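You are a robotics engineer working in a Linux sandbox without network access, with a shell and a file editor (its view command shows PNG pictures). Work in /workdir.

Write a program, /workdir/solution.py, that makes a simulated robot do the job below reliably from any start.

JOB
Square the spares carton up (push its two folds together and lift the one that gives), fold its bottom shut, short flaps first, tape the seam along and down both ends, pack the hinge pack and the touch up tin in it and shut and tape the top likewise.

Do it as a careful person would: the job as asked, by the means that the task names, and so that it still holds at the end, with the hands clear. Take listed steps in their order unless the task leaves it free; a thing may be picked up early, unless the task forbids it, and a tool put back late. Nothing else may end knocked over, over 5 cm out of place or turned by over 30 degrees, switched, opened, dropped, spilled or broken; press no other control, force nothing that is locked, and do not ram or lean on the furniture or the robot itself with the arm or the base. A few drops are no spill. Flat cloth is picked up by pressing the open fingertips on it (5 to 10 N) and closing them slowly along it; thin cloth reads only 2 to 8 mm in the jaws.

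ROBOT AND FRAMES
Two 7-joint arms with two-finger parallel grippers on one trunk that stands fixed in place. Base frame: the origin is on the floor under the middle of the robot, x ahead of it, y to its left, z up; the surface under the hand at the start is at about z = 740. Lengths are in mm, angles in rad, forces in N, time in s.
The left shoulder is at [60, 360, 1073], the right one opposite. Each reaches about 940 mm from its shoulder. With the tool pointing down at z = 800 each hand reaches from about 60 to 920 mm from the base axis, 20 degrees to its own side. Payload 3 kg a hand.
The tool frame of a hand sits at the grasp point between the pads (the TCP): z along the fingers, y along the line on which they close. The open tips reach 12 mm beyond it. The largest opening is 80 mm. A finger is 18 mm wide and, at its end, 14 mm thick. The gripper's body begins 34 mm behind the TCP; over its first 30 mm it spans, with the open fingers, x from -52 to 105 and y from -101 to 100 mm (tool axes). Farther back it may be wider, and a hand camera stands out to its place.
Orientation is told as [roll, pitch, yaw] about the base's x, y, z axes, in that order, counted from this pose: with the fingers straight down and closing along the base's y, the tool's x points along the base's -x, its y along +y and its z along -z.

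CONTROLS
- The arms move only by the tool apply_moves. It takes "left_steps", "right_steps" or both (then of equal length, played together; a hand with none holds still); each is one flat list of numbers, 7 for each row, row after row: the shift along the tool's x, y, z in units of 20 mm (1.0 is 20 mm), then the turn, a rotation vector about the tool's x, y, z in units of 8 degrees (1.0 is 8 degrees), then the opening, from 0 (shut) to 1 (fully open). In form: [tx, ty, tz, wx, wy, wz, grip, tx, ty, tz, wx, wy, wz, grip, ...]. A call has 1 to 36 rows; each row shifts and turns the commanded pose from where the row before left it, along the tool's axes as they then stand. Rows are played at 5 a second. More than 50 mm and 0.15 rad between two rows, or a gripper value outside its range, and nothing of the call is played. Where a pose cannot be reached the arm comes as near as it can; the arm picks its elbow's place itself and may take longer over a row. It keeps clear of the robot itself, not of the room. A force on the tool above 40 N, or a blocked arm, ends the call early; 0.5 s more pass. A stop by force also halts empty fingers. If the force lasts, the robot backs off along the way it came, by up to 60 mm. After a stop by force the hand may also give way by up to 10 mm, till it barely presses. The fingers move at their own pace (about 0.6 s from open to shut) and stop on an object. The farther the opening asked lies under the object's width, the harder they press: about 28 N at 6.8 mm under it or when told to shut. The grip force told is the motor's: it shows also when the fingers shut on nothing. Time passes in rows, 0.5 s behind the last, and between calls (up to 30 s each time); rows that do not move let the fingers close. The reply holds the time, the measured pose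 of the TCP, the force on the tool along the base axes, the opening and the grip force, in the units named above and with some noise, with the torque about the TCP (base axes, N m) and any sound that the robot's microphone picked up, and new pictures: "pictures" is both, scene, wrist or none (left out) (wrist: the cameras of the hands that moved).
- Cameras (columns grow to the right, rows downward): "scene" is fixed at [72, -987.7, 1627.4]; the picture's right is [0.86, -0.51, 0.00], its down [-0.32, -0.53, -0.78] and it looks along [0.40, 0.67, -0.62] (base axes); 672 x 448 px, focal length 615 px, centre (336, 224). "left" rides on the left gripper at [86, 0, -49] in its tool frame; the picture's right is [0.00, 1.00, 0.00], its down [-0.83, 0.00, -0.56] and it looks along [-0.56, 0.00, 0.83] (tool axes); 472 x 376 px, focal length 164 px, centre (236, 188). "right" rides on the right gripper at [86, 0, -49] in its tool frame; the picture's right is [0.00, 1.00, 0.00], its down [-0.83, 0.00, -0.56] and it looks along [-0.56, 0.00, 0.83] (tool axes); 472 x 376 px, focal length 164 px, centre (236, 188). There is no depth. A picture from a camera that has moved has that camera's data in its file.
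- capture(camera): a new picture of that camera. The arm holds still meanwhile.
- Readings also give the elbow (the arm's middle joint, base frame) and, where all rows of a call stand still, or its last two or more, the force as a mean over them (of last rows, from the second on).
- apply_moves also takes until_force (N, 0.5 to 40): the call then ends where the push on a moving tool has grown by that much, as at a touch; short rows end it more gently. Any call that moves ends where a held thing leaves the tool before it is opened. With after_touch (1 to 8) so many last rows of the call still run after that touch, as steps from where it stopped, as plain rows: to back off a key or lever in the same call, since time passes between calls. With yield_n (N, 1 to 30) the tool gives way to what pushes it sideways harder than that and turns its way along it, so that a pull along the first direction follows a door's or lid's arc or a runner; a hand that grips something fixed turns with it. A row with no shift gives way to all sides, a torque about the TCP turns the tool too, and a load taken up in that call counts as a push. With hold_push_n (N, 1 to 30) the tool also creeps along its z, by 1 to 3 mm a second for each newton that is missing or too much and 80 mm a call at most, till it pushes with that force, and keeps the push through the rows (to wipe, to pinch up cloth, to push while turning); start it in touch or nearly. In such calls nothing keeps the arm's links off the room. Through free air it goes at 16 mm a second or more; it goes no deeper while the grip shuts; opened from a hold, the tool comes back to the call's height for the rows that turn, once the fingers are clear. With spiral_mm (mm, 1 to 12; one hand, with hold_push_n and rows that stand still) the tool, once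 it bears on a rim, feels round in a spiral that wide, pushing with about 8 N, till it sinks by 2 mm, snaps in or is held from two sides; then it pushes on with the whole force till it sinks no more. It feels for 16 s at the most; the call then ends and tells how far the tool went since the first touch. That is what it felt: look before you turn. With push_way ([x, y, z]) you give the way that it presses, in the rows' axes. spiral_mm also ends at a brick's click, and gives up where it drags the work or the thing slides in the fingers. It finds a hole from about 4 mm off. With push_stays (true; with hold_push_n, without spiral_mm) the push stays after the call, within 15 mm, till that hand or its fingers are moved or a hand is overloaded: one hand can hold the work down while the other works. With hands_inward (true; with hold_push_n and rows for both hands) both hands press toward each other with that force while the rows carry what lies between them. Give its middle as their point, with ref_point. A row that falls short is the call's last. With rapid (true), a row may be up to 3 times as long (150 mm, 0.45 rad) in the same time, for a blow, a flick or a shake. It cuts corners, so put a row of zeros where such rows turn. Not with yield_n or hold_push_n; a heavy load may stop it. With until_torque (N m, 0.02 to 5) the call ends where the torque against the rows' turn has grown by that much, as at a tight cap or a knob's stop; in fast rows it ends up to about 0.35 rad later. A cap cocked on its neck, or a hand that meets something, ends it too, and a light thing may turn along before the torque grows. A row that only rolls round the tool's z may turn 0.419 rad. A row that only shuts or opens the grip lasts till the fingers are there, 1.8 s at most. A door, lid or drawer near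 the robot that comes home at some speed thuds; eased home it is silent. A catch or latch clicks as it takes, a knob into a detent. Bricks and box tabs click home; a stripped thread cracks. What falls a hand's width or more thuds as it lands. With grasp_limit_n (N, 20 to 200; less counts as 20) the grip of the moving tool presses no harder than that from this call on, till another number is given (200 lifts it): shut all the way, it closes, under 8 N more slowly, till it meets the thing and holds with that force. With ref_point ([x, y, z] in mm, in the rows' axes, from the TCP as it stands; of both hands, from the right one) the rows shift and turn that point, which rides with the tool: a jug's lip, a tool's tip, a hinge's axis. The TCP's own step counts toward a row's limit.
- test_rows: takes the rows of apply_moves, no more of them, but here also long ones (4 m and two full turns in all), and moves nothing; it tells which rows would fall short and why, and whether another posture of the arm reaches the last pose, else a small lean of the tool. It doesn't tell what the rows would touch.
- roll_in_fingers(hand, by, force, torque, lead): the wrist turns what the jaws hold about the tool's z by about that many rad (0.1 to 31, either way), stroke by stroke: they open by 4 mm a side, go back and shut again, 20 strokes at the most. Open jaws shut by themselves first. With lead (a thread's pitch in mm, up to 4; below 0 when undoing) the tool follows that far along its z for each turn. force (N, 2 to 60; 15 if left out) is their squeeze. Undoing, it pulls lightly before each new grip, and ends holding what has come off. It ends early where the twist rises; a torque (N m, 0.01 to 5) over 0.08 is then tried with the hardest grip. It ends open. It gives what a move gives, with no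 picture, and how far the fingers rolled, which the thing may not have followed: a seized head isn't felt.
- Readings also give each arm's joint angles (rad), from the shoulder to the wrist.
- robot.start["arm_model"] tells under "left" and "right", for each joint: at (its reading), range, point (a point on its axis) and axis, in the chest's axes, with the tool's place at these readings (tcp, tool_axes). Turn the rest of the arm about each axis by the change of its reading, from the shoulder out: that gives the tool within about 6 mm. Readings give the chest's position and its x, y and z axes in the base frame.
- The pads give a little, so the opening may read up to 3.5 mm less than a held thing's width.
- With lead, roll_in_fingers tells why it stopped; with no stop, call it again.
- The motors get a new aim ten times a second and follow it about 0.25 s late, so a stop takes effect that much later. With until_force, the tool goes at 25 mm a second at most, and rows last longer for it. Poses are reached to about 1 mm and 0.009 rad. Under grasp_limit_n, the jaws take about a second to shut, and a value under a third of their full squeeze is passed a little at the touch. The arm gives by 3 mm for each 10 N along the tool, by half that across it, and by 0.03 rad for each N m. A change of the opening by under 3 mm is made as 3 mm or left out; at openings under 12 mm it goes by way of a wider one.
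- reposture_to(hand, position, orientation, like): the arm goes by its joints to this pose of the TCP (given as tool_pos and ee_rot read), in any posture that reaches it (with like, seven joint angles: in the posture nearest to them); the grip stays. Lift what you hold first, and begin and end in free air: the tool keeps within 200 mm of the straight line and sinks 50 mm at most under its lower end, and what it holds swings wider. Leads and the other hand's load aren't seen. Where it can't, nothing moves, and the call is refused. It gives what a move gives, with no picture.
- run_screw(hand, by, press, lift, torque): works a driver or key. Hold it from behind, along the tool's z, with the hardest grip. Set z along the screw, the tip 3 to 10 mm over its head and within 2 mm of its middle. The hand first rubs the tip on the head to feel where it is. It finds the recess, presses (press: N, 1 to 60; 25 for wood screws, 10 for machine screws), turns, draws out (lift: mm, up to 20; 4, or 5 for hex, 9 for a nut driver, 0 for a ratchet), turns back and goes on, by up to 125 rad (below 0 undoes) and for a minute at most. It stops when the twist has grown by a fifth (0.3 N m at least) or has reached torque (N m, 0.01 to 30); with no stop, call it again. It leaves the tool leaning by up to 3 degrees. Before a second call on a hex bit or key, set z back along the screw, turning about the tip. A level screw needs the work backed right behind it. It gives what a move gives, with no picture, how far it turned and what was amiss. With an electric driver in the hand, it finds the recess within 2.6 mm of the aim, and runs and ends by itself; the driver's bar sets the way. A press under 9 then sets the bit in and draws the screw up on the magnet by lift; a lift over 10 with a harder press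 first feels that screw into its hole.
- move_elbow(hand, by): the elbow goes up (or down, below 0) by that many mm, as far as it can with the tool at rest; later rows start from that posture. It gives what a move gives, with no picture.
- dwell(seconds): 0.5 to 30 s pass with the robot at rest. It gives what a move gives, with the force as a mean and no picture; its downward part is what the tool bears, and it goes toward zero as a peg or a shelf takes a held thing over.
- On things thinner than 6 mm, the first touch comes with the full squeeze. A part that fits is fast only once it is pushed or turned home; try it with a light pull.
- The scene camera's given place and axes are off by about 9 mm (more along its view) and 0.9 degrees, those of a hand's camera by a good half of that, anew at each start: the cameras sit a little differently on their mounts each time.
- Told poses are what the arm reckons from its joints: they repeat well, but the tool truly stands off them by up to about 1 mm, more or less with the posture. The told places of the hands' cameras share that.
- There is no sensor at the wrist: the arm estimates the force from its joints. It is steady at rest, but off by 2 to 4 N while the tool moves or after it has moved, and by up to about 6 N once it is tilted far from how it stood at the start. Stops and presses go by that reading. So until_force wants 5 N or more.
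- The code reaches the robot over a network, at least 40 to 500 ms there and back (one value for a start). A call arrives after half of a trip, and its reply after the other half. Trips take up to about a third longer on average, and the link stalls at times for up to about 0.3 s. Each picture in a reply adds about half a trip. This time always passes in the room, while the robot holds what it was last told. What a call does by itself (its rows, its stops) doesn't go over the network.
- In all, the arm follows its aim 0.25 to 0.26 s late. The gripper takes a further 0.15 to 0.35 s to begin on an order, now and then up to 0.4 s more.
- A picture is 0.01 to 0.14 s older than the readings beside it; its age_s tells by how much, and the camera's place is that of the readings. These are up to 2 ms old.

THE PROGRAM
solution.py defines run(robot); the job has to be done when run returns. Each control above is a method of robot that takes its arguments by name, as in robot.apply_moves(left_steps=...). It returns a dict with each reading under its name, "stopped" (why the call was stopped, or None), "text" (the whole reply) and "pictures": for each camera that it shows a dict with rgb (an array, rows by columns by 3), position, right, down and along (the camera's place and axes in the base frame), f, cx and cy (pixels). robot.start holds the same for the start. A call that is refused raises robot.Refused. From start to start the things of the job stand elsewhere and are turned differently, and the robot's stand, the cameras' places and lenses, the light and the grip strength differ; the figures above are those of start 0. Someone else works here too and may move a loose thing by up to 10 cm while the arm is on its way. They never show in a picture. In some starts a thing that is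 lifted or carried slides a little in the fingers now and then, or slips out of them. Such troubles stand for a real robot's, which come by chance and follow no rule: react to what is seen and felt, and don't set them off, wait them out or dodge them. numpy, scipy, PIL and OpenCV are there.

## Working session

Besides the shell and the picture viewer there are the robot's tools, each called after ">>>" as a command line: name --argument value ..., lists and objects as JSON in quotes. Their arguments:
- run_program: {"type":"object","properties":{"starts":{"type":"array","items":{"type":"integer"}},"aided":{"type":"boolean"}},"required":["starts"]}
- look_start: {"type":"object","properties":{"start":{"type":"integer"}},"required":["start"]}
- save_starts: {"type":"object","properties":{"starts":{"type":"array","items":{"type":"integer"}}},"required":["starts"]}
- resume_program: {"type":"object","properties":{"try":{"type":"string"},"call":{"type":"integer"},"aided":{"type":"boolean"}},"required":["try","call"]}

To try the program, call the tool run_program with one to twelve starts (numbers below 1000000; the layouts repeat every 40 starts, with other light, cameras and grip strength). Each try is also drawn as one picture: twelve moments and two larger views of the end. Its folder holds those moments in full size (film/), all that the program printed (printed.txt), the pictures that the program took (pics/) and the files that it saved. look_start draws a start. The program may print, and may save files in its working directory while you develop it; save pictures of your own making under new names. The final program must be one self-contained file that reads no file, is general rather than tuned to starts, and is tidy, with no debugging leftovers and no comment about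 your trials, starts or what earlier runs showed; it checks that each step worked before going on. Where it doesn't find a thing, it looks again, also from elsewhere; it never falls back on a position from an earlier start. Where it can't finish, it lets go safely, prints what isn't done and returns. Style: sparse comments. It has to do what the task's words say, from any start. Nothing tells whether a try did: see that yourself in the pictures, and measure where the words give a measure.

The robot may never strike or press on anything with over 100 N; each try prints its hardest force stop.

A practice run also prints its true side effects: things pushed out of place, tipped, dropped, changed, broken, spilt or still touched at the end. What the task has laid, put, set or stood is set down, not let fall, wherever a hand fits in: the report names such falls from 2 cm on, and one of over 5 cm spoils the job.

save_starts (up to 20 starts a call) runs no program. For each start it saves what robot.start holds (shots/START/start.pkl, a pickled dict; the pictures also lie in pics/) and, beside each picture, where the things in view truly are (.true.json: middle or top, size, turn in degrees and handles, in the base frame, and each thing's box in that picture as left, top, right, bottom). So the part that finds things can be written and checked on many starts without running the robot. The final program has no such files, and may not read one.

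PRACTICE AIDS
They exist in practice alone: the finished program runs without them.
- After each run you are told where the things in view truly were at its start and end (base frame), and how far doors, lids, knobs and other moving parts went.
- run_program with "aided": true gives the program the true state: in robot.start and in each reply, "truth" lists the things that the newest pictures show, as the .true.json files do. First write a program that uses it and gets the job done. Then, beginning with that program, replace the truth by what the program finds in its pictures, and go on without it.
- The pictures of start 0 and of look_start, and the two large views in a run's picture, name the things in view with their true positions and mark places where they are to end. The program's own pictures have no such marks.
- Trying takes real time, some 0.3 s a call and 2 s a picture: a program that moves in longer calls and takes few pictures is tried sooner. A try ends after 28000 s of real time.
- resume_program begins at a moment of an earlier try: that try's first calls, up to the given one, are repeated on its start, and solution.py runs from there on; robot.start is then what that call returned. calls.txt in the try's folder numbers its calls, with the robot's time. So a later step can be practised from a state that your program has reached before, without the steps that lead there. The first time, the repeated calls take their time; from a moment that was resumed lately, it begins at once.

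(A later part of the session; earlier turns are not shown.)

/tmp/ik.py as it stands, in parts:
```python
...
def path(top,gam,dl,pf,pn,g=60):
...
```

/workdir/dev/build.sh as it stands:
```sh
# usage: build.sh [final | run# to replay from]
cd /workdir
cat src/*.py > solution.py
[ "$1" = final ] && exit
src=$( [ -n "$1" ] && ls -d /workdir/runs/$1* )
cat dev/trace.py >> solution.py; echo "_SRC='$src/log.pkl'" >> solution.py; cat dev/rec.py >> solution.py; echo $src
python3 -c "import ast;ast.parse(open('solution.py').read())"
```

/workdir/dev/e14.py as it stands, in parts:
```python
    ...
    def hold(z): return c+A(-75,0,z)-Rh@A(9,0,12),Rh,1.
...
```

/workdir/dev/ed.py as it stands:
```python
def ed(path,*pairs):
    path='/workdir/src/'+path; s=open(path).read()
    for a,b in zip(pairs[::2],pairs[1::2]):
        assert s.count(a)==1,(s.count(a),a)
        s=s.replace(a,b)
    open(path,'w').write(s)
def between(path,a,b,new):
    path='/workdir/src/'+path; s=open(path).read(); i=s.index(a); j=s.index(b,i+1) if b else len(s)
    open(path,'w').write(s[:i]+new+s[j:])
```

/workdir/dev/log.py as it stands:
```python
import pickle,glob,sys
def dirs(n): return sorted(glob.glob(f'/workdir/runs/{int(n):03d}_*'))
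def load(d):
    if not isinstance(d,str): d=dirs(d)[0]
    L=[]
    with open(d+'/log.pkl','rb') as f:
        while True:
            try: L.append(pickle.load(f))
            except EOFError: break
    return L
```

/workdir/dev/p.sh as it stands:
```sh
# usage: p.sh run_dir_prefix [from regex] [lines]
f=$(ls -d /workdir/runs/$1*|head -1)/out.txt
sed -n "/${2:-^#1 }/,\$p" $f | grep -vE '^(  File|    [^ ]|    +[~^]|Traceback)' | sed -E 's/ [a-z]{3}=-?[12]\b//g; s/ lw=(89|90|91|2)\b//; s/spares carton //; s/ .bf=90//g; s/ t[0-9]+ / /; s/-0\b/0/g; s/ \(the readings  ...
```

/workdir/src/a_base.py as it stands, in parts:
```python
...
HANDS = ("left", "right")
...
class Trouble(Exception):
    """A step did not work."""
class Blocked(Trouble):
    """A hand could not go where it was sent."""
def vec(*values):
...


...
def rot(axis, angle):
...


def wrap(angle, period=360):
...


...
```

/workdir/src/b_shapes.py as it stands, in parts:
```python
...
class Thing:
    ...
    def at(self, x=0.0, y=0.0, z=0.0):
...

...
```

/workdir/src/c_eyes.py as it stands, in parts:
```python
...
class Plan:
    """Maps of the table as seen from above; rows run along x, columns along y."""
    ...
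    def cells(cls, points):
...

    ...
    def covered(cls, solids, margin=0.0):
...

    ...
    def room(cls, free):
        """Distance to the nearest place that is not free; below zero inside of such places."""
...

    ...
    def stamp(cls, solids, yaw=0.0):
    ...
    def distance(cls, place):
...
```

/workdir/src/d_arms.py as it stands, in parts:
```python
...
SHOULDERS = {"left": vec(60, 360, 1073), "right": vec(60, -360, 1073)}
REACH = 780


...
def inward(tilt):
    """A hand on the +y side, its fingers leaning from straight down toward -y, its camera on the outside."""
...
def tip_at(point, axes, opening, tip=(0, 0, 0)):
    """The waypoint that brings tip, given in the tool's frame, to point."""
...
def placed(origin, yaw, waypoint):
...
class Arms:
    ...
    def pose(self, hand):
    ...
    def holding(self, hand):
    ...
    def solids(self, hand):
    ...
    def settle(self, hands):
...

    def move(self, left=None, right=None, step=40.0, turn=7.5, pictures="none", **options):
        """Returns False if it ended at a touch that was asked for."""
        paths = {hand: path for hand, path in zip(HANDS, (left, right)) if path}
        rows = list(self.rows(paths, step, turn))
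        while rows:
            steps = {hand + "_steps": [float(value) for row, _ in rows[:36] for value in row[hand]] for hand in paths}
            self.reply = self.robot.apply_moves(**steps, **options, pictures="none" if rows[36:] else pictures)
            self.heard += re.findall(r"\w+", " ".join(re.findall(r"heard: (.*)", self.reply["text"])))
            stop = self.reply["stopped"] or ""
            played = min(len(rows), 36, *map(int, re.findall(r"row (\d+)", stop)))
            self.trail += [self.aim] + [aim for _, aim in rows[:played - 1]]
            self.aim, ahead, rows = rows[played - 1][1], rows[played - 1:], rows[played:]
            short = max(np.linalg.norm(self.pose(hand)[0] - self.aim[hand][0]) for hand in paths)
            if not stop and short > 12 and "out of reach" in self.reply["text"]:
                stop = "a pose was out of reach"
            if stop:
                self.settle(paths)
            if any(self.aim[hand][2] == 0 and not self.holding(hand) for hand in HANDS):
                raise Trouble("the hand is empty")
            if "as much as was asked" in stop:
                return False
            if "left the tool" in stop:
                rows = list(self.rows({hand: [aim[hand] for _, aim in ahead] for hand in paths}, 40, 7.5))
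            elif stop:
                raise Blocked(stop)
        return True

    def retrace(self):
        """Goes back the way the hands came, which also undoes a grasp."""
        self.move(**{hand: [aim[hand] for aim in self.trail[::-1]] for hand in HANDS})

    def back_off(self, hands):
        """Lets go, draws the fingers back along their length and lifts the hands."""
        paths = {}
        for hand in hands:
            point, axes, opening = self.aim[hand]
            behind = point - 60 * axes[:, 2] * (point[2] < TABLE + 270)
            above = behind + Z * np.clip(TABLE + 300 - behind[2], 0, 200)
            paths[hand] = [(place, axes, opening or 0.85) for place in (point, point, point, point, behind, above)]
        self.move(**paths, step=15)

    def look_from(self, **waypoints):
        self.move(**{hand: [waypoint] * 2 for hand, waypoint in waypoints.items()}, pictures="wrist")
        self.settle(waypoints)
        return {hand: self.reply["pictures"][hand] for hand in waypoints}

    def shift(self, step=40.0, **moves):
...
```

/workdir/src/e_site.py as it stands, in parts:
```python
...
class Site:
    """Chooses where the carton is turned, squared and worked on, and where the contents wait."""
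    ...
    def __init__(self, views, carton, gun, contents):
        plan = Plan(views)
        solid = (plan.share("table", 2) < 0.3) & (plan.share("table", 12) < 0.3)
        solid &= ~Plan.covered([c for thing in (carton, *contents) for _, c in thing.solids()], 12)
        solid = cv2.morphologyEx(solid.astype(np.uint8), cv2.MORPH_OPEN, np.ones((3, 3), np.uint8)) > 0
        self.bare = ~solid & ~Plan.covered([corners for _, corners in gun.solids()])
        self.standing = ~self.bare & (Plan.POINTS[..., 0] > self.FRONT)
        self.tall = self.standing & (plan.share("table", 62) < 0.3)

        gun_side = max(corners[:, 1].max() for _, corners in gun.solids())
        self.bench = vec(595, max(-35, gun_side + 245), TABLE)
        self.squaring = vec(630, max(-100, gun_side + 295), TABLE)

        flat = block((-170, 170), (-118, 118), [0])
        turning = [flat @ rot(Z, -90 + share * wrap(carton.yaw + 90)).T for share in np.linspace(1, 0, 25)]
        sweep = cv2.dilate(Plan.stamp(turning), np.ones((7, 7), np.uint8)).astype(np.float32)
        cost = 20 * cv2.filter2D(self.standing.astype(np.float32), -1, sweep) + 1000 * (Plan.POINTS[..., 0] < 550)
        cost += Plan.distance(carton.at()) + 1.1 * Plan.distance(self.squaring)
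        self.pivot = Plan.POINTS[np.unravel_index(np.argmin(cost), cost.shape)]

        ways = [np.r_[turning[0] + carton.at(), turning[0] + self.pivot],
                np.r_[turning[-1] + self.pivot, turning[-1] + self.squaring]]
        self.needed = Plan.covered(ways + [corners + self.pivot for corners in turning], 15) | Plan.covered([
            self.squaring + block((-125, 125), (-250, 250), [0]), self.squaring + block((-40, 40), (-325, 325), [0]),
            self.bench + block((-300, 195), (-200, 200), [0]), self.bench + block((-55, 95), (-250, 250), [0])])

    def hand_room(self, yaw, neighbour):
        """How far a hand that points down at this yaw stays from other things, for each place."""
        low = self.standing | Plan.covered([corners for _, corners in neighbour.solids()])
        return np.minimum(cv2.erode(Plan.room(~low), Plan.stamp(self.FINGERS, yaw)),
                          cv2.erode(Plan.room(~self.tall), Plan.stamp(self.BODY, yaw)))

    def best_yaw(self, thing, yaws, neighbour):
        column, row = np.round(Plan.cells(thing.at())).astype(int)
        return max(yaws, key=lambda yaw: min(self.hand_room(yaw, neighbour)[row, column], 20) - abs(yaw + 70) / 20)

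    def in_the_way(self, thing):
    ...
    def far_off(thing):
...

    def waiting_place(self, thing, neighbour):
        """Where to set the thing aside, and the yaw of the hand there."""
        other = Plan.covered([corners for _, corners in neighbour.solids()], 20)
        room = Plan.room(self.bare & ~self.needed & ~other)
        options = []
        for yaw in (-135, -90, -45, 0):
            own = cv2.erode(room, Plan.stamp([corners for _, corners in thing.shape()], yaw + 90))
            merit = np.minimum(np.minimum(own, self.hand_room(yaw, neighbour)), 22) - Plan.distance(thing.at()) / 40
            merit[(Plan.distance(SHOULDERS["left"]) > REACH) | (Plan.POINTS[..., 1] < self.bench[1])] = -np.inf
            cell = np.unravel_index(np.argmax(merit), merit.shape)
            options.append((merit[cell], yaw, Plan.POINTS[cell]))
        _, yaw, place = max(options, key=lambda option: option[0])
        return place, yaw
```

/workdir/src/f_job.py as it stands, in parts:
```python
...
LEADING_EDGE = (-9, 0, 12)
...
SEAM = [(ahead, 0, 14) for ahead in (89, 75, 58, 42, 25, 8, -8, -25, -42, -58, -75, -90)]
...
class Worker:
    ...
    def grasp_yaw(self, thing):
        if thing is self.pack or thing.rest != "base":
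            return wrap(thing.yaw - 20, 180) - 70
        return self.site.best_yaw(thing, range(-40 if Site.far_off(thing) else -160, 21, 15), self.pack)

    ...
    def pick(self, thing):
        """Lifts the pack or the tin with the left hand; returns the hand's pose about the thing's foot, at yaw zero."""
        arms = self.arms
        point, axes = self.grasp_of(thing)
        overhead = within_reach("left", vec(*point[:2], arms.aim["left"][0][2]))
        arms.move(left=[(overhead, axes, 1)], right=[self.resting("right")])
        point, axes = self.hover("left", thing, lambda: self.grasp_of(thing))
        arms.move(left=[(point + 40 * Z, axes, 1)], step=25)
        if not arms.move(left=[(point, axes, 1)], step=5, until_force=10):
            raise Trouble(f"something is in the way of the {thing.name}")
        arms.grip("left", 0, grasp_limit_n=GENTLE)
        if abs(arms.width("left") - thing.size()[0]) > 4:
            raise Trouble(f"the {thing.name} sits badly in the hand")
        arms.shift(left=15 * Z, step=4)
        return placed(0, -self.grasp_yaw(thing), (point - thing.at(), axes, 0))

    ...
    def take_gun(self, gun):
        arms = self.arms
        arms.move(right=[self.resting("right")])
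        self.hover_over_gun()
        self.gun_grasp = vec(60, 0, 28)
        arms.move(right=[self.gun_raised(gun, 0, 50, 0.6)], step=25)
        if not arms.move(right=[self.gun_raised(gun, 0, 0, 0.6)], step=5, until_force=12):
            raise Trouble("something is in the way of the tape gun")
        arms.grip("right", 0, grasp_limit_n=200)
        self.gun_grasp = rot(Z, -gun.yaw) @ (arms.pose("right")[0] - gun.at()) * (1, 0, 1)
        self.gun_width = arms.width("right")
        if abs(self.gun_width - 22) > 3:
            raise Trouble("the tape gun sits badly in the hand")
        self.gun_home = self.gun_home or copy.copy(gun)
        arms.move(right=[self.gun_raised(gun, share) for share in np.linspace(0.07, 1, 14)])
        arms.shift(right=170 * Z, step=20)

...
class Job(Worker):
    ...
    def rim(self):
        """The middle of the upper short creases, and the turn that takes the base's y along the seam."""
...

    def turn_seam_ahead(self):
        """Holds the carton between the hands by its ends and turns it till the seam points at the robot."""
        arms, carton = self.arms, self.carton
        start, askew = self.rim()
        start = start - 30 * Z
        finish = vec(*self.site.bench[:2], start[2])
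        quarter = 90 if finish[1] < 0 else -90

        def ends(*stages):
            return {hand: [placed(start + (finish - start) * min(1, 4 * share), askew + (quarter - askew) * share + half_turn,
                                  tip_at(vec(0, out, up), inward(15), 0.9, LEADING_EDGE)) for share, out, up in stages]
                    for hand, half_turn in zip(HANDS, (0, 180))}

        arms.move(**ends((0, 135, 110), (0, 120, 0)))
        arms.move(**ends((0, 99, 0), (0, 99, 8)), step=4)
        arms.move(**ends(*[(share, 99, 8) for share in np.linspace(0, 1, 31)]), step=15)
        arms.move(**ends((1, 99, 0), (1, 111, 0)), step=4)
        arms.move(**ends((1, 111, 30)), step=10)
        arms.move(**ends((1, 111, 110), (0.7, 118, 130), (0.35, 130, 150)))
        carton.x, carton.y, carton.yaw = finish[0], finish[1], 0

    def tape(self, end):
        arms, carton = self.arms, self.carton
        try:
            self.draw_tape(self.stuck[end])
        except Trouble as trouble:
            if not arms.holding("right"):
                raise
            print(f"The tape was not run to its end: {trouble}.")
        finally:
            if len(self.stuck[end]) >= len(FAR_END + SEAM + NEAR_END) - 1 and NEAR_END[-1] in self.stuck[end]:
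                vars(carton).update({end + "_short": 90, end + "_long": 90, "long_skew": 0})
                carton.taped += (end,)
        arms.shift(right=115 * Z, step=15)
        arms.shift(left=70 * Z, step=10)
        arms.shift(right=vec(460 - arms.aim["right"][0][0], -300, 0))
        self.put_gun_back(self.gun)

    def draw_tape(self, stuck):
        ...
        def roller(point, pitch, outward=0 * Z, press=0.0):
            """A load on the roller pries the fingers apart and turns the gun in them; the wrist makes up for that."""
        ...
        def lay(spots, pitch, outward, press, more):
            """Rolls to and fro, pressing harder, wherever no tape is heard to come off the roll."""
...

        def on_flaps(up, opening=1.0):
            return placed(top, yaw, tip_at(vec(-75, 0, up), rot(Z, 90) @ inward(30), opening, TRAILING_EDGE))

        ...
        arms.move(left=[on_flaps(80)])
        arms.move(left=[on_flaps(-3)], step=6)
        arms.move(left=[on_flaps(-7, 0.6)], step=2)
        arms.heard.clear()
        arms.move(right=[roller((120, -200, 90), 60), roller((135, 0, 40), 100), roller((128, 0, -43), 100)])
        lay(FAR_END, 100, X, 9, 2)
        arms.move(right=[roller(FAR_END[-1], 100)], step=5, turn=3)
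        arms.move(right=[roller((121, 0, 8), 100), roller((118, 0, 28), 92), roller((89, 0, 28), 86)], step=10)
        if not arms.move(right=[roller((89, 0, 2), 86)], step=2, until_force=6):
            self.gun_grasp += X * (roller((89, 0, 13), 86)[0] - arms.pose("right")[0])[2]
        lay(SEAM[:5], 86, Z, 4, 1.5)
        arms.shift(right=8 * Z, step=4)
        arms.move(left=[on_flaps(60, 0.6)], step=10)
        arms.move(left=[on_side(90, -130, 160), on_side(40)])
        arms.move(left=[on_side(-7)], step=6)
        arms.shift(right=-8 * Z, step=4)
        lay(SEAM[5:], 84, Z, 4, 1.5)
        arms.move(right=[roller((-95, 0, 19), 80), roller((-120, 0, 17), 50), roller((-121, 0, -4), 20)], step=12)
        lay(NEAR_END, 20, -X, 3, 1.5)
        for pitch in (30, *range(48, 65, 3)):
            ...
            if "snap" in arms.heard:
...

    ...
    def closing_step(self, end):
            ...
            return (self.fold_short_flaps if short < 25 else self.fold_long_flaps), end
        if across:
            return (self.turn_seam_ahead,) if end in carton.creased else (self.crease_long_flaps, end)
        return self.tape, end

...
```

```bash
cd /workdir; sh dev/p.sh 049_start40 '^#6 ' 8 | cut -c1-150; sh dev/p.sh 049_start40 'draw_tape' 42 | sed 's/bbf=4. fbf=4. lbf=8. rbf=8. //; s/ w[45][0-9].[0-9]//' | cut -c1-130; sh dev/p.sh 049_start15 'draw_tape' 40 | tail -18 | cut -c1-130
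```

```text
#6 pick:763 L[650 17 1058] F[-4 -1 2] R[560 -336 1060] F[0 -1 0] 
#7 hover:740 L[650 18 921] F[-1 0 2] 
   SEE touch up tin q0.78 [648.4  17.6  12.6] {} err [ 0.4 -1.4 17.6]
#8 pick:765 L[649 18 832] F[-2 -1 0] 
#9 pick:766 L[649 18 810] F[-1 0 1] stopped in row 7 (left hand): touch
Could not set aside: something is in the way of the touch up tin.
#10 back_off:557 L[650 19 1040] F[-3 0 0] R[560 -336 1060] F[1 -1 -1] 
#11 search:732 L[650 18 1010] F[-1 -1 1] 
#103 draw_tape:1048 L[523 -30 1003] F[1 0 1] in[61 0 0] p0 d1 
#104 draw_tape:1049 L[522 -32 928] F[-1 0 16] bbf=84 fbf=82 lbf=89 rbf=89 in[61 -1 -1] p0 d1 
#105 draw_tape:1050 L[522 -31 924] F[-1 2 18] ftf=3 in[61 -1 -1] p0 d1 
#106 draw_tape:1052 L[522 -31 924] F[-2 2 18] R[787 -27 1030] F[1 -2 -4] w22.1 ftf=3 in[61 1 0] p0 d1 
#107 lay:1031 L[522 -31 924] F[-1 2 17] R[766 -28 1030] F[6 -1 -5] w22.5 ftf=3 in[60 3 0] p2 d1 
#108 lay:1031 L[522 -31 924] F[-2 2 17] R[764 -28 1031] F[4 -1 -5] w23.2 ftf=3 in[60 5 -1] p4 d1 
#109 lay:1031 L[522 -31 924] F[-2 2 17] R[762 -28 1030] F[6 -1 -4] w24.3 ftf=3 in[59 9 0] p7 d1 heard: rip
#110 lay:1031 L[522 -31 924] F[-2 2 17] R[767 -28 1047] F[5 0 -5] w24.8 ftf=3 in[58 10 0] p9 d0 heard: rip
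#111 lay:1031 L[522 -31 924] F[-2 2 17] R[766 -28 1065] F[4 -1 -5] w25.3 ftf=3 in[58 11 0] p10 d1 heard: rip
#112 draw_tape:1054 L[522 -31 924] F[-2 2 18] R[774 -27 1065] F[1 0 -5] w22.1 ftf=3 in[56 1 0] p0 d1 
#113 draw_tape:1055 L[522 -31 924] F[-1 2 17] R[706 -27 1111] F[2 0 -4] w22.1 ftf=3 in[57 1 0] p0 d1 
#114 draw_tape:1056 R[706 -27 1101] F[2 -1 -1] w22.1 ftf=3 in[57 1 0] p0 d1 heard: rip | stopped in row 8 (right hand): touch
#115 lay:1031 R[706 -28 1101] F[2 1 6] w22.1 ftf=3 in[57 1 0] p0 d1 
#116 lay:1031 R[692 -29 1101] F[2 0 6] w22.1 ftf=3 in[56 1 0] p0 d1 heard: rip
#117 lay:1031 R[675 -29 1101] F[2 0 6] w22.1 ftf=3 in[57 1 0] p0 d1 heard: rip
#118 lay:1031 R[659 -28 1101] F[2 1 7] w22.1 ftf=3 in[56 1 -1] p0 d1 heard: rip
#119 lay:1031 R[642 -28 1101] F[2 0 8] w22.1 ftf=3 in[56 1 -1] p0 d1 heard: rip
#120 draw_tape:1059 R[641 -29 1105] F[2 0 -5] w22.1 in[56 1 0] p0 d1 
#121 draw_tape:1060 L[521 -31 991] F[-1 0 0] in[57 1 0] p0 d1 
#122 draw_tape:1061 L[575 24 971] F[-5 -1 3] in[57 1 0] p0 d1 
#123 draw_tape:1062 L[575 24 924] F[-3 -2 4] in[57 1 0] p0 d1 
#124 draw_tape:1063 R[642 -28 1101] F[1 -1 5] w22.1 in[56 1 0] p0 d0 
#125 lay:1031 R[619 -29 1101] F[2 0 5] w22.1 in[57 1 0] p0 d1 heard: rip
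#126 lay:1031 R[603 -29 1101] F[3 0 4] w22.1 in[57 1 0] p0 d0 heard: rip
#127 lay:1031 R[586 -29 1102] F[2 0 6] w22.1 in[57 0 -1] p0 d1 heard: rip
#128 lay:1031 R[569 -29 1102] F[2 1 6] w22.1 in[57 1 -1] p0 d1 heard: rip
#129 lay:1031 R[553 -29 1102] F[2 0 6] w22.1 in[57 1 0] p0 d1 heard: rip
#130 lay:1031 R[536 -29 1102] F[4 0 5] w22.1 in[57 1 0] p0 d1 heard: rip
#131 lay:1031 R[521 -29 1102] F[3 1 5] w22.1 in[57 1 0] p0 d0 heard: rip
#132 draw_tape:1065 R[318 -31 995] F[1 0 -5] w22.1 in[57 0 -1] p-1 d1 
#133 lay:1031 R[328 -30 995] F[1 0 -4] w22.1 in[58 0 -1] p-1 d1 
#134 lay:1031 R[329 -30 994] F[1 0 -5] w22.1 in[57 0 -1] p0 d1 
#135 lay:1031 R[331 -30 994] F[1 0 -5] w22.1 in[57 0 -1] p0 d1 
#136 lay:1031 R[333 -30 994] F[1 1 -5] w22.1 in[58 0 -1] p0 d1 
#137 lay:1031 R[334 -30 994] F[2 0 -4] w22.1 in[57 1 -1] p0 d1 
#138 lay:1031 R[328 -30 974] F[1 0 -4] w22.1 in[58 0 -1] p0 d1 
#139 lay:1031 R[330 -30 974] F[2 0 -5] w22.1 in[58 0 0] p0 d1 
#140 lay:1031 R[331 -30 974] F[1 0 -4] w22.1 in[58 0 -1] p0 d1 
#141 lay:1031 R[333 -31 974] F[2 0 -3] w22.1 in[57 0 0] p0 d1 
#142 lay:1031 R[334 -30 974] F[0 1 -5] w22.1 in[57 1 -1] p0 d1 
#143 lay:1038 R[317 -30 973] F[2 -2 -4] w22.1 in[58 0 -1] p0 d1 
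The tape was not run to its end: it does not take.
#117 lay:1031 R[584 -27 1102] F[5 1 6] w22.0 in[56 0 -1] p0 d0 heard: rip
#118 lay:1031 R[568 -27 1102] F[4 1 10] w22.0 in[56 0 0] p0 d-1 heard: rip
#119 lay:1031 R[551 -27 1102] F[4 2 11] w22.0 in[56 0 -1] p0 d0 heard: rip
#120 lay:1031 R[534 -27 1102] F[3 2 8] w22.0 in[56 0 0] p0 d-1 heard: rip
#121 lay:1031 R[519 -27 1102] F[4 3 13] w22.0 in[56 0 -1] p0 d0 heard: rip
#122 draw_tape:1065 R[317 -26 993] F[2 2 -2] w22.0 in[55 0 -1] p0 d0 
#123 lay:1031 R[325 -26 993] F[2 2 -2] w22.0 in[56 0 -1] p0 d0 
#124 lay:1031 R[327 -27 993] F[2 2 -2] w22.0 in[56 0 0] p0 d0 
#125 lay:1031 R[329 -27 993] F[2 2 -3] w22.0 in[56 0 -1] p0 d0 
#126 lay:1031 R[330 -27 993] F[3 2 -3] w22.0 in[56 0 0] p0 d-1 
#127 lay:1031 R[332 -27 993] F[4 1 -3] w22.0 in[55 0 0] p0 d0 
#128 lay:1031 R[326 -26 973] F[4 2 -3] w22.0 in[56 0 0] p0 d-1 
#129 lay:1031 R[328 -26 972] F[4 2 -2] w22.0 in[55 0 -1] p0 d0 
#130 lay:1031 R[330 -27 973] F[4 2 -3] w22.0 in[56 0 0] p0 d0 
#131 lay:1031 R[331 -27 972] F[3 2 -2] w22.0 in[55 0 -1] p0 d0 
#132 lay:1031 R[332 -27 972] F[2 3 -2] w22.0 in[56 -1 -1] p0 d0 
#133 lay:1038 R[315 -26 971] F[3 2 -2] w22.0 in[55 0 0] p0 d0 
The tape was not run to its end: it does not take.
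```

```bash
cd /workdir; python3 - <<'EOF'
import sys; sys.path.insert(0,'/workdir/dev')
from log import *
for d,ks in (('049_start30',(13,15)),('049_start40',(114,279))):
    L=load('/workdir/runs/'+d)
    for k in ks: print(len(list(L[k][2].values())[0])//7,L[k][1]['stopped'],[l for l in L[k][1]['text'].split('\n') if not l.startswith(('clock','left_','right_','chest'))])
EOF
grep "SEE spares" runs/049_start40/out.txt | tail -4 | cut -c1-60
```

```text
16 None ['left hand out of reach, approached as far as the arm can: row 12 (row 12: the arm is stretched; short by 5.0 mm and 0.052 rad)', "left joints allow a turn about the tool's z of: [1.571, -4.189]"]
17 None ['left hand out of reach, approached as far as the arm can: row 6 (row 6: the arm is stretched; short by 8.0 mm and 0.0 rad)', "left joints allow a turn about the tool's z of: [1.571, -4.189]", "right joints allow a turn about the tool's z of: [3.665, -2.094]"]
13 stopped in row 8 (right hand): the force on the tool changed by as much as was asked; the commanded pose now lies on the row's line, as far along as the tool got ["right joints allow a turn about the tool's z of: [1.047, -4.363]", 'heard: rip', "stopped in row 8 (right hand): the force on the tool changed by as much as was asked; the commanded pose now lies on the row's line, as far along as the tool got"]
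20 None ['right hand out of reach, approached as far as the arm can: row 17 (row 17: the arm is stretched; short by 15.0 mm and 0.035 rad)', "right joints allow a turn about the tool's z of: [0.524, -5.236]"]
   SEE spares carton q0.95 [616.4 -33.4   5.6] {'corner': 90
   SEE spares carton q0.93 [629.5 -35.6   9.1] {'corner': 90
   SEE spares carton q0.93 [629.1 -35.6   9.6] {'corner': 90
   SEE spares carton q0.91 [629.4 -36.8  10. ] {'corner': 90
```

```bash
cd /workdir; cat > /tmp/e.py <<'EOF'
exec(open('dev/ed.py').read())
between('d_arms.py','    def move(self','    def retrace(','''    def move(self, left=None, right=None, step=40.0, turn=7.5, slack=12.0, pictures="none", **options):
        """Returns False if it ended at a touch that was asked for. A pose may be missed by slack."""
        paths = {hand: path for hand, path in zip(HANDS, (left, right)) if path}
        rows = list(self.rows(paths, step, turn))
        while rows:
            steps = {hand + "_steps": [float(value) for row, _ in rows[:36] for value in row[hand]] for hand in paths}
            self.reply = self.robot.apply_moves(**steps, **options, pictures="none" if rows[36:] else pictures)
            text, stop = self.reply["text"], self.reply["stopped"] or ""
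            self.heard += re.findall(r"\\w+", " ".join(re.findall(r"heard: (.*)", text)))
            ended = [int(row) for row in re.findall(r"(?:stopped in|out of reach.*?) rows? (\\d+)", text)]
            played = min(len(rows), 36, *ended)
            self.trail += [self.aim] + [aim for _, aim in rows[:played - 1]]
            self.aim, rows = rows[played - 1][1], rows[played:]
            short = max(np.linalg.norm(self.pose(hand)[0] - self.aim[hand][0]) for hand in paths)
            if stop or ended:
                ahead = [self.aim] * bool(stop) + [aim for _, aim in rows]
                self.settle(HANDS if "force" in stop else [hand for hand in paths if stop or hand + " hand" in text])
                rows = list(self.rows({hand: [aim[hand] for aim in ahead] for hand in paths}, 40, 7.5))
            if any(self.aim[hand][2] == 0 and not self.holding(hand) for hand in HANDS):
                raise Trouble("the hand is empty")
            if "as much as was asked" in stop:
                return False
            if stop and "left the tool" not in stop:
                raise Blocked(stop)
            if ended and not stop and short > slack:
                raise Blocked("a pose is out of reach")
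        return True

''')
ed('d_arms.py','for aim in self.trail[::-1]] for hand in HANDS})','for aim in self.trail[::-1]] for hand in HANDS}, slack=np.inf)',
 'self.move(**paths, step=15)','self.move(**paths, step=15, slack=np.inf)',
 '''        self.move(**{hand: [waypoint] * 2 for hand, waypoint in waypoints.items()}, pictures="wrist")''',
 '''        self.move(**{hand: [waypoint] * 2 for hand, waypoint in waypoints.items()}, slack=np.inf, pictures="wrist")''')
ed('e_site.py','''        cost += Plan.distance(carton.at()) + 1.1 * Plan.distance(self.squaring)
''','''        cost += Plan.distance(carton.at()) + 1.1 * Plan.distance(self.squaring)
        for hand, side in zip(HANDS, (1, -1)):
            cost += 1000 * (Plan.distance(SHOULDERS[hand] - (55, 78 * side, 0)) > REACH - 30)
''','''    def hand_room(self, yaw, neighbour):
        """How far a hand that points down at this yaw stays from other things, for each place."""
        low = self.standing | Plan.covered([corners for _, corners in neighbour.solids()])
        return np.minimum(cv2.erode(Plan.room(~low), Plan.stamp(self.FINGERS, yaw)),
                          cv2.erode(Plan.room(~self.tall), Plan.stamp(self.BODY, yaw)))
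''','''    def hand_room(self, yaw, neighbour, leaning):
        """How far a hand that points down at this yaw stays from other things, for each place."""
        low = self.standing | Plan.covered([corners for _, corners in neighbour.solids()])
        return np.minimum(cv2.erode(Plan.room(~low), Plan.stamp(self.FINGERS, yaw)),
                          cv2.erode(Plan.room(~(low if leaning else self.tall)), Plan.stamp(self.BODY, yaw)))
''','''    def best_yaw(self, thing, yaws, neighbour):
        column, row = np.round(Plan.cells(thing.at())).astype(int)
        return max(yaws, key=lambda yaw: min(self.hand_room(yaw, neighbour)[row, column], 20) - abs(yaw + 70) / 20)
''','''    def best_yaw(self, thing, neighbour):
        cell, leaning = tuple(np.round(Plan.cells(thing.at())).astype(int)[::-1]), self.far_off(thing)
        return max(range(-40, 0, 15) if leaning else range(-160, 21, 15),
                   key=lambda yaw: min(self.hand_room(yaw, neighbour, leaning)[cell], 20) - abs(yaw + 70 - 45 * leaning) / 20)
''','''    def waiting_place(self, thing, neighbour):
        """Where to set the thing aside, and the yaw of the hand there."""
''','''    def waiting_place(self, thing, neighbour, hold):
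        """Where to set the thing aside, and the yaw of the hand there."""
        wrist = (hold[0] - WRIST * hold[1][:, 2]) * (1, 1, 0)
''','''            merit = np.minimum(np.minimum(own, self.hand_room(yaw, neighbour)), 22) - Plan.distance(thing.at()) / 40
            merit[(Plan.distance(SHOULDERS["left"]) > REACH) | (Plan.POINTS[..., 1] < self.bench[1])] = -np.inf
''','''            merit = np.minimum(own, self.hand_room(yaw, neighbour, self.far_off(thing)))
            merit = np.minimum(merit, 22) - Plan.distance(thing.at()) / 40
            stretch = np.maximum(Plan.distance(SHOULDERS["left"]), Plan.distance(SHOULDERS["left"] - rot(Z, yaw) @ wrist) + 15)
            merit[(stretch > REACH) | (Plan.POINTS[..., 1] < self.bench[1])] = -np.inf
''')
ed('d_arms.py','REACH = 780\n','REACH, WRIST = 780, 210\n')
ed('f_job.py','self.site.best_yaw(thing, range(-40 if Site.far_off(thing) else -160, 21, 15), self.pack)','self.site.best_yaw(thing, self.pack)',
'step=5, until_force=10)','step=5, until_force=14)','step=5, until_force=12)','step=5, until_force=14)',
'''        if not arms.move(right=[roller((89, 0, 2), 86)], step=2, until_force=6):
            self.gun_grasp += X * (roller((89, 0, 13), 86)[0] - arms.pose("right")[0])[2]
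        lay(SEAM[:5], 86, Z, 4, 1.5)
        arms.shift(right=8 * Z, step=4)
''','''        feel_length()
        lay(SEAM[:5], 86, Z, 4, 1.5)
        arms.shift(right=6 * Z, step=3)
''','''        arms.shift(right=-8 * Z, step=4)
''','''        arms.shift(right=-6 * Z, step=3)
''','''        def on_flaps(up, opening=1.0):''','''        def feel_length():
            """Sets the roller down on the top, to learn how far the gun has crept out of the fingers."""
            for up in (22, 18, 14, 10):
                arms.move(right=[roller((89, 0, up), 86)] * 2, step=4)
                if (arms.pose("right")[0] - arms.aim["right"][0])[2] > 3.5:
                    break
            self.gun_grasp += X * (roller((89, 0, 12.5), 86)[0] - arms.pose("right")[0])[2]

        def on_flaps(up, opening=1.0):''',
'''        if across:
            return (self.turn_seam_ahead,) if end in carton.creased else (self.crease_long_flaps, end)
''','''        if across and end not in carton.creased:
            return self.crease_long_flaps, end
        if abs(wrap(carton.yaw, 180)) > 5 or (np.abs(carton.at() - self.site.bench) > (12, 30, 1)).any():
            return self.turn_seam_ahead,
''')
between('f_job.py','    def turn_seam_ahead(','    def tape(self','''    def turn_seam_ahead(self):
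        """Holds the carton between the hands and sets it on the bench with the seam pointing at the robot."""
        arms, carton = self.arms, self.carton
        start, askew = self.rim()[0] - 30 * Z, wrap(carton.yaw, 90)
        finish = vec(*self.site.bench[:2], start[2])
        across = abs(wrap(carton.yaw, 180)) > 45
        wall, quarter = (100, 90 if finish[1] < 0 else -90) if across else (70, 0)

        def ends(*stages):
            return {hand: [placed(start + (finish - start) * min(1, 4 * share), askew + (quarter - askew) * share + half_turn,
                                  tip_at(vec(0, wall + gap, up), inward(15), 0.9, LEADING_EDGE)) for share, gap, up in stages]
                    for hand, half_turn in zip(HANDS, (0, 180))}

        arms.move(**ends((0, 35, 110), (0, 20, 0)))
        arms.move(**ends((0, -1, 0), (0, -1, 8)), step=4)
        arms.move(**ends(*[(share, -1, 8) for share in np.linspace(0, 1, 31)]), step=15)
        arms.move(**ends((1, -1, 0), (1, 11, 0)), step=4)
        arms.move(**ends((1, 11, 30)), step=10)
        arms.move(**ends((1, 11, 110), (0.7, 18, 130), (0.35, 30, 150)))
        carton.x, carton.y, carton.yaw = finish[0], finish[1], 0

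''')
EOF
python3 /tmp/e.py; sh dev/build.sh
```

```text
(no output)
```

>>> run_program --starts '[40,15,30,17]' --aided true

```text
start 40: the program ran to its end; ended at 29 s after 11 calls; force stops 0; side effects: spares paint is still touched; picture: runs/050_start40/film.png
truly, at the start (base frame, mm): spares carton middle [704.0, -206.0, 742.0], turned -100.0 degrees; hinge pack middle [542.0, 132.0, 760.0], turned 125.0 degrees; spares carton inside top [663.0, -199.0, 813.0], turned -100.0 degrees; touch up tin middle [648.0, 19.0, 769.0], turned -95.0 degrees; circuit breaker middle [635.0, 325.0, 778.0], turned -90.0 degrees; circuit breaker middle [635.0, 375.0, 778.0], turned -90.0 degrees; circuit breaker middle [765.0, 340.0, 778.0], turned -90.0 degrees; thumb screw middle [535.0, 410.0, 758.0], turned -90.0 degrees; fault current switch middle [635.0, 440.0, 778.0], turned -90.0 degrees; circuit breaker middle [765.0, 390.0, 778.0], turned -90.0 degrees; spares carton back bottom flap middle [597.0, -329.0, 751.0], turned to 0.0 degrees (shut 90.0, open 0.0); circuit breaker middle [765.0, 440.0, 778.0], turned -90.0 degrees; spares carton back wall middle [680.0, -344.0, 751.0], turned to 178.0 degrees (shut 90.0, open 0.0); spares carton front bottom flap middle [622.0, -192.0, 742.0], turned to 0.0 degrees (shut 90.0, open 0.0); spares carton left bottom flap middle [631.0, -163.0, 748.0], turned to 0.0 degrees (shut 90.0, open 0.0); spares carton back top flap middle [762.0, -359.0, 751.0], turned to 0.0 degrees (shut 90.0, open 0.0)
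truly, at the end (base frame, mm): spares carton middle [704.0, -206.0, 742.0], turned -100.0 degrees; hinge pack middle [542.0, 132.0, 760.0], turned 125.0 degrees; spares carton inside top [663.0, -199.0, 813.0], turned -100.0 degrees; touch up tin middle [648.0, 19.0, 784.0], turned -95.0 degrees; spares carton left bottom flap middle [631.0, -163.0, 748.0], turned to 0.0 degrees (shut 90.0, open 0.0); spares carton left wall middle [710.0, -177.0, 748.0], turned to 2.0 degrees (shut 90.0, open 0.0); spares carton front bottom flap middle [622.0, -192.0, 742.0], turned to 0.0 degrees (shut 90.0, open 0.0); spares carton left top flap middle [788.0, -191.0, 748.0], turned to 0.0 degrees (shut 90.0, open 0.0); spares carton front top flap middle [787.0, -221.0, 742.0], turned to 0.0 degrees (shut 90.0, open 0.0); circuit breaker middle [635.0, 325.0, 778.0], turned -90.0 degrees; spares carton back bottom flap middle [597.0, -329.0, 751.0], turned to 0.0 degrees (shut 90.0, open 0.0); spares carton back wall middle [680.0, -344.0, 751.0], turned to 178.0 degrees (shut 90.0, open 0.0); circuit breaker middle [765.0, 340.0, 778.0], turned -90.0 degrees; circuit breaker middle [635.0, 375.0, 778.0], turned -90.0 degrees; spares carton back top flap middle [762.0, -359.0, 751.0], turned to 0.0 degrees (shut 90.0, open 0.0); blue tape gun middle [699.0, -537.0, 769.0], turned -9.0 degrees
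truly, parts that move: spares carton back bottom flap turns from 90 (shut) to 0 (open) degrees: 0 at the start, 0 to 0 on the way, 0 at the end; spares carton back wall turns from 90 (shut) to 0 (open) degrees: 178 at the start, 178 to 178 on the way, 178 at the end; spares carton front bottom flap turns from 90 (shut) to 0 (open) degrees: 0 at the start, 0 to 0 on the way, 0 at the end; spares carton left bottom flap turns from 90 (shut) to 0 (open) degrees: 0 at the start, 0 to 0 on the way, 0 at the end; spares carton back top flap turns from 90 (shut) to 0 (open) degrees: 0 at the start, 0 to 0 on the way, 0 at the end; spares carton left wall turns from 90 (shut) to 0 (open) degrees: 2 at the start, 2 to 2 on the way, 2 at the end; spares carton left top flap turns from 90 (shut) to 0 (open) degrees: 0 at the start, 0 to 0 on the way, 0 at the end; spares carton front top flap turns from 90 (shut) to 0 (open) degrees: 0 at the start, 0 to 0 on the way, 0 at the end
CRASH

start 15: the program ran to its end; ended at 29 s after 11 calls; force stops 0; side effects: spares paint is still touched; picture: runs/050_start15/film.png
truly, at the start (base frame, mm): spares carton middle [700.0, -160.0, 742.0], turned -90.0 degrees; hinge pack middle [864.0, -17.0, 760.0], turned -100.0 degrees; spares carton inside top [658.0, -160.0, 813.0], turned -90.0 degrees; touch up tin middle [692.0, 83.0, 769.0], turned -20.0 degrees; circuit breaker middle [685.0, 325.0, 778.0], turned -90.0 degrees; spares carton back bottom flap middle [616.0, -300.0, 751.0], turned to 0.0 degrees (shut 90.0, open 0.0); thumb screw middle [585.0, 410.0, 758.0], turned -90.0 degrees; circuit breaker middle [685.0, 375.0, 778.0], turned -90.0 degrees; spares carton back wall middle [700.0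, -300.0, 751.0], turned to 178.0 degrees (shut 90.0, open 0.0); spares carton front bottom flap middle [616.0, -160.0, 742.0], turned to 0.0 degrees (shut 90.0, open 0.0); fault current switch middle [685.0, 440.0, 778.0], turned -90.0 degrees; spares carton left bottom flap middle [620.0, -130.0, 748.0], turned to 0.0 degrees (shut 90.0, open 0.0); spares carton back top flap middle [784.0, -300.0, 751.0], turned to 0.0 degrees (shut 90.0, open 0.0); circuit breaker middle [815.0, 340.0, 778.0], turned -90.0 degrees; spares carton left wall middle [700.0, -130.0, 748.0], turned to 2.0 degrees (shut 90.0, open 0.0); blue tape gun middle [709.0, -546.0, 769.0], turned 10.0 degrees
truly, at the end (base frame, mm): spares carton middle [700.0, -160.0, 742.0], turned -90.0 degrees; hinge pack middle [864.0, -17.0, 760.0], turned -100.0 degrees; spares carton inside top [658.0, -160.0, 813.0], turned -90.0 degrees; touch up tin middle [693.0, 84.0, 784.0], turned -20.0 degrees; spares carton left wall middle [700.0, -130.0, 748.0], turned to 2.0 degrees (shut 90.0, open 0.0); spares carton left bottom flap middle [620.0, -130.0, 748.0], turned to 0.0 degrees (shut 90.0, open 0.0); spares carton left top flap middle [780.0, -130.0, 748.0], turned to 0.0 degrees (shut 90.0, open 0.0); spares carton front bottom flap middle [616.0, -160.0, 742.0], turned to 0.0 degrees (shut 90.0, open 0.0); spares carton front top flap middle [784.0, -160.0, 742.0], turned to 0.0 degrees (shut 90.0, open 0.0); spares carton back bottom flap middle [616.0, -300.0, 751.0], turned to 0.0 degrees (shut 90.0, open 0.0); spares carton back wall middle [700.0, -300.0, 751.0], turned to 178.0 degrees (shut 90.0, open 0.0); fault current switch middle [685.0, 440.0, 778.0], turned -90.0 degrees; spares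 carton back top flap middle [784.0, -300.0, 751.0], turned to 0.0 degrees (shut 90.0, open 0.0); blue tape gun middle [709.0, -546.0, 769.0], turned 10.0 degrees
truly, parts that move: spares carton back bottom flap turns from 90 (shut) to 0 (open) degrees: 0 at the start, 0 to 0 on the way, 0 at the end; spares carton back wall turns from 90 (shut) to 0 (open) degrees: 178 at the start, 178 to 178 on the way, 178 at the end; spares carton front bottom flap turns from 90 (shut) to 0 (open) degrees: 0 at the start, 0 to 0 on the way, 0 at the end; spares carton left bottom flap turns from 90 (shut) to 0 (open) degrees: 0 at the start, 0 to 0 on the way, 0 at the end; spares carton back top flap turns from 90 (shut) to 0 (open) degrees: 0 at the start, 0 to 0 on the way, 0 at the end; spares carton left wall turns from 90 (shut) to 0 (open) degrees: 2 at the start, 2 to 2 on the way, 2 at the end; spares carton left top flap turns from 90 (shut) to 0 (open) degrees: 0 at the start, 0 to 0 on the way, 0 at the end; spares carton front top flap turns from 90 (shut) to 0 (open) degrees: 0 at the start, 0 to 0 on the way, 0 at the end
CRASH

start 30: the program ran to its end; ended at 28 s after 11 calls; force stops 0; side effects: spares paint is still touched; picture: runs/050_start30/film.png
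truly, at the start (base frame, mm): spares carton middle [579.0, -120.0, 742.0], turned -72.0 degrees; hinge pack middle [742.0, 22.0, 760.0], turned 31.0 degrees; spares carton inside top [539.0, -134.0, 813.0], turned -72.0 degrees; touch up tin middle [856.0, 69.0, 769.0], turned -145.0 degrees; spares carton back bottom flap middle [543.0, -279.0, 751.0], turned to 0.0 degrees (shut 90.0, open 0.0); spares carton right bottom flap middle [556.0, -307.0, 744.0], turned to -0.0 degrees (shut 90.0, open 0.0); circuit breaker middle [635.0, 325.0, 778.0], turned -90.0 degrees; spares carton back wall middle [623.0, -253.0, 751.0], turned to 178.0 degrees (shut 90.0, open 0.0); spares carton right wall middle [632.0, -282.0, 744.0], turned to 2.0 degrees (shut 90.0, open 0.0); circuit breaker middle [635.0, 375.0, 778.0], turned -90.0 degrees; spares carton front bottom flap middle [499.0, -147.0, 742.0], turned to 0.0 degrees (shut 90.0, open 0.0); spares carton left bottom flap middle [494.0, -117.0, 748.0], turned to 0.0 degrees (shut 90.0, open 0.0); thumb screw middle [535.0, 410.0, 758.0], turned -90.0 degrees; spares carton back top flap middle [702.0, -227.0, 751.0], turned to 0.0 degrees (shut 90.0, open 0.0); spares carton left wall middle [569.0, -92.0, 748.0], turned to 2.0 degrees (shut 90.0, open 0.0); spares carton right top flap middle [708.0, -257.0, 744.0], turned to -0.0 degrees (shut 90.0, open 0.0)
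truly, at the end (base frame, mm): hinge pack middle [742.0, 22.0, 760.0], turned 31.0 degrees; spares carton inside top [539.0, -134.0, 813.0], turned -72.0 degrees; touch up tin middle [857.0, 70.0, 784.0], turned -145.0 degrees; spares carton left top flap middle [645.0, -67.0, 748.0], turned to 0.0 degrees (shut 90.0, open 0.0); spares carton front top flap middle [659.0, -94.0, 742.0], turned to 0.0 degrees (shut 90.0, open 0.0); spares carton leaflet middle [932.0, -206.0, 873.0], turned -90.0 degrees; circuit breaker middle [765.0, 340.0, 778.0], turned -90.0 degrees; spares carton back bottom flap middle [543.0, -279.0, 751.0], turned to 0.0 degrees (shut 90.0, open 0.0); spares carton right bottom flap middle [556.0, -307.0, 744.0], turned to -0.0 degrees (shut 90.0, open 0.0); spares carton back wall middle [623.0, -253.0, 751.0], turned to 178.0 degrees (shut 90.0, open 0.0); spares carton right wall middle [632.0, -282.0, 744.0], turned to 2.0 degrees (shut 90.0, open 0.0); spares carton left wall middle [569.0, -92.0, 748.0], turned to 2.0 degrees (shut 90.0, open 0.0); circuit breaker middle [765.0, 390.0, 778.0], turned -90.0 degrees; circuit breaker middle [635.0, 325.0, 778.0], turned -90.0 degrees; spares carton back top flap middle [702.0, -227.0, 751.0], turned to 0.0 degrees (shut 90.0, open 0.0); spares carton right top flap middle [708.0, -257.0, 744.0], turned to -0.0 degrees (shut 90.0, open 0.0)
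truly, parts that move: spares carton back bottom flap turns from 90 (shut) to 0 (open) degrees: 0 at the start, 0 to 0 on the way, 0 at the end; spares carton right bottom flap turns from 90 (shut) to 0 (open) degrees: -0 at the start, -0 to -0 on the way, -0 at the end; spares carton back wall turns from 90 (shut) to 0 (open) degrees: 178 at the start, 178 to 178 on the way, 178 at the end; spares carton right wall turns from 90 (shut) to 0 (open) degrees: 2 at the start, 2 to 2 on the way, 2 at the end; spares carton front bottom flap turns from 90 (shut) to 0 (open) degrees: 0 at the start, 0 to 0 on the way, 0 at the end; spares carton left bottom flap turns from 90 (shut) to 0 (open) degrees: 0 at the start, 0 to 0 on the way, 0 at the end; spares carton back top flap turns from 90 (shut) to 0 (open) degrees: 0 at the start, 0 to 0 on the way, 0 at the end; spares carton left wall turns from 90 (shut) to 0 (open) degrees: 2 at the start, 2 to 2 on the way, 2 at the end
CRASH

start 17: the program ran to its end; ended at 32 s after 11 calls; force stops 0; side effects: spares hinges is still touched; picture: runs/050_start17/film.png
truly, at the start (base frame, mm): spares carton middle [749.0, -168.0, 742.0], turned -117.0 degrees; hinge pack middle [838.0, 65.0, 760.0], turned 23.0 degrees; spares carton inside top [712.0, -149.0, 813.0], turned -117.0 degrees; touch up tin middle [819.0, 204.0, 769.0], turned -36.0 degrees; spares carton back bottom flap middle [611.0, -255.0, 751.0], turned to 0.0 degrees (shut 90.0, open 0.0); spares carton right wall middle [672.0, -320.0, 744.0], turned to 2.0 degrees (shut 90.0, open 0.0); spares carton back wall middle [685.0, -293.0, 751.0], turned to 178.0 degrees (shut 90.0, open 0.0); circuit breaker middle [735.0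, 375.0, 778.0], turned -90.0 degrees; spares carton back top flap middle [760.0, -331.0, 751.0], turned to 0.0 degrees (shut 90.0, open 0.0); circuit breaker middle [735.0, 425.0, 778.0], turned -90.0 degrees; thumb screw middle [635.0, 460.0, 758.0], turned -90.0 degrees; spares carton front bottom flap middle [674.0, -130.0, 742.0], turned to 0.0 degrees (shut 90.0, open 0.0); spares carton left bottom flap middle [692.0, -105.0, 748.0], turned to 0.0 degrees (shut 90.0, open 0.0); fault current switch middle [735.0, 490.0, 778.0], turned -90.0 degrees; spares carton left wall middle [763.0, -142.0, 748.0], turned to 2.0 degrees (shut 90.0, open 0.0); circuit breaker middle [865.0, 390.0, 778.0], turned -90.0 degrees
truly, at the end (base frame, mm): spares carton middle [749.0, -168.0, 742.0], turned -117.0 degrees; hinge pack middle [839.0, 65.0, 775.0], turned 23.0 degrees; spares carton inside top [712.0, -149.0, 813.0], turned -117.0 degrees; spares carton left wall middle [763.0, -142.0, 748.0], turned to 2.0 degrees (shut 90.0, open 0.0); spares carton left bottom flap middle [692.0, -105.0, 748.0], turned to 0.0 degrees (shut 90.0, open 0.0); spares carton left top flap middle [834.0, -178.0, 748.0], turned to 0.0 degrees (shut 90.0, open 0.0); spares carton front bottom flap middle [674.0, -130.0, 742.0], turned to 0.0 degrees (shut 90.0, open 0.0); spares carton front top flap middle [824.0, -207.0, 742.0], turned to 0.0 degrees (shut 90.0, open 0.0); spares carton back bottom flap middle [611.0, -255.0, 751.0], turned to 0.0 degrees (shut 90.0, open 0.0); circuit breaker middle [865.0, 390.0, 778.0], turned -90.0 degrees; circuit breaker middle [735.0, 375.0, 778.0], turned -90.0 degrees; spares carton right wall middle [672.0, -320.0, 744.0], turned to 2.0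 degrees (shut 90.0, open 0.0); spares carton back wall middle [685.0, -293.0, 751.0], turned to 178.0 degrees (shut 90.0, open 0.0); spares carton leaflet middle [1049.0, -204.0, 873.0], turned -93.0 degrees; spares carton back top flap middle [760.0, -331.0, 751.0], turned to 0.0 degrees (shut 90.0, open 0.0); circuit breaker middle [735.0, 425.0, 778.0], turned -90.0 degrees
truly, parts that move: spares carton back bottom flap turns from 90 (shut) to 0 (open) degrees: 0 at the start, 0 to 0 on the way, 0 at the end; spares carton right wall turns from 90 (shut) to 0 (open) degrees: 2 at the start, 2 to 2 on the way, 2 at the end; spares carton back wall turns from 90 (shut) to 0 (open) degrees: 178 at the start, 178 to 178 on the way, 178 at the end; spares carton back top flap turns from 90 (shut) to 0 (open) degrees: 0 at the start, 0 to 0 on the way, 0 at the end; spares carton front bottom flap turns from 90 (shut) to 0 (open) degrees: 0 at the start, 0 to 0 on the way, 0 at the end; spares carton left bottom flap turns from 90 (shut) to 0 (open) degrees: 0 at the start, 0 to 0 on the way, 0 at the end; spares carton left wall turns from 90 (shut) to 0 (open) degrees: 2 at the start, 2 to 2 on the way, 2 at the end; spares carton right bottom flap turns from 90 (shut) to 0 (open) degrees: -0 at the start, -0 to -0 on the way, -0 at the end
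CRASH
```

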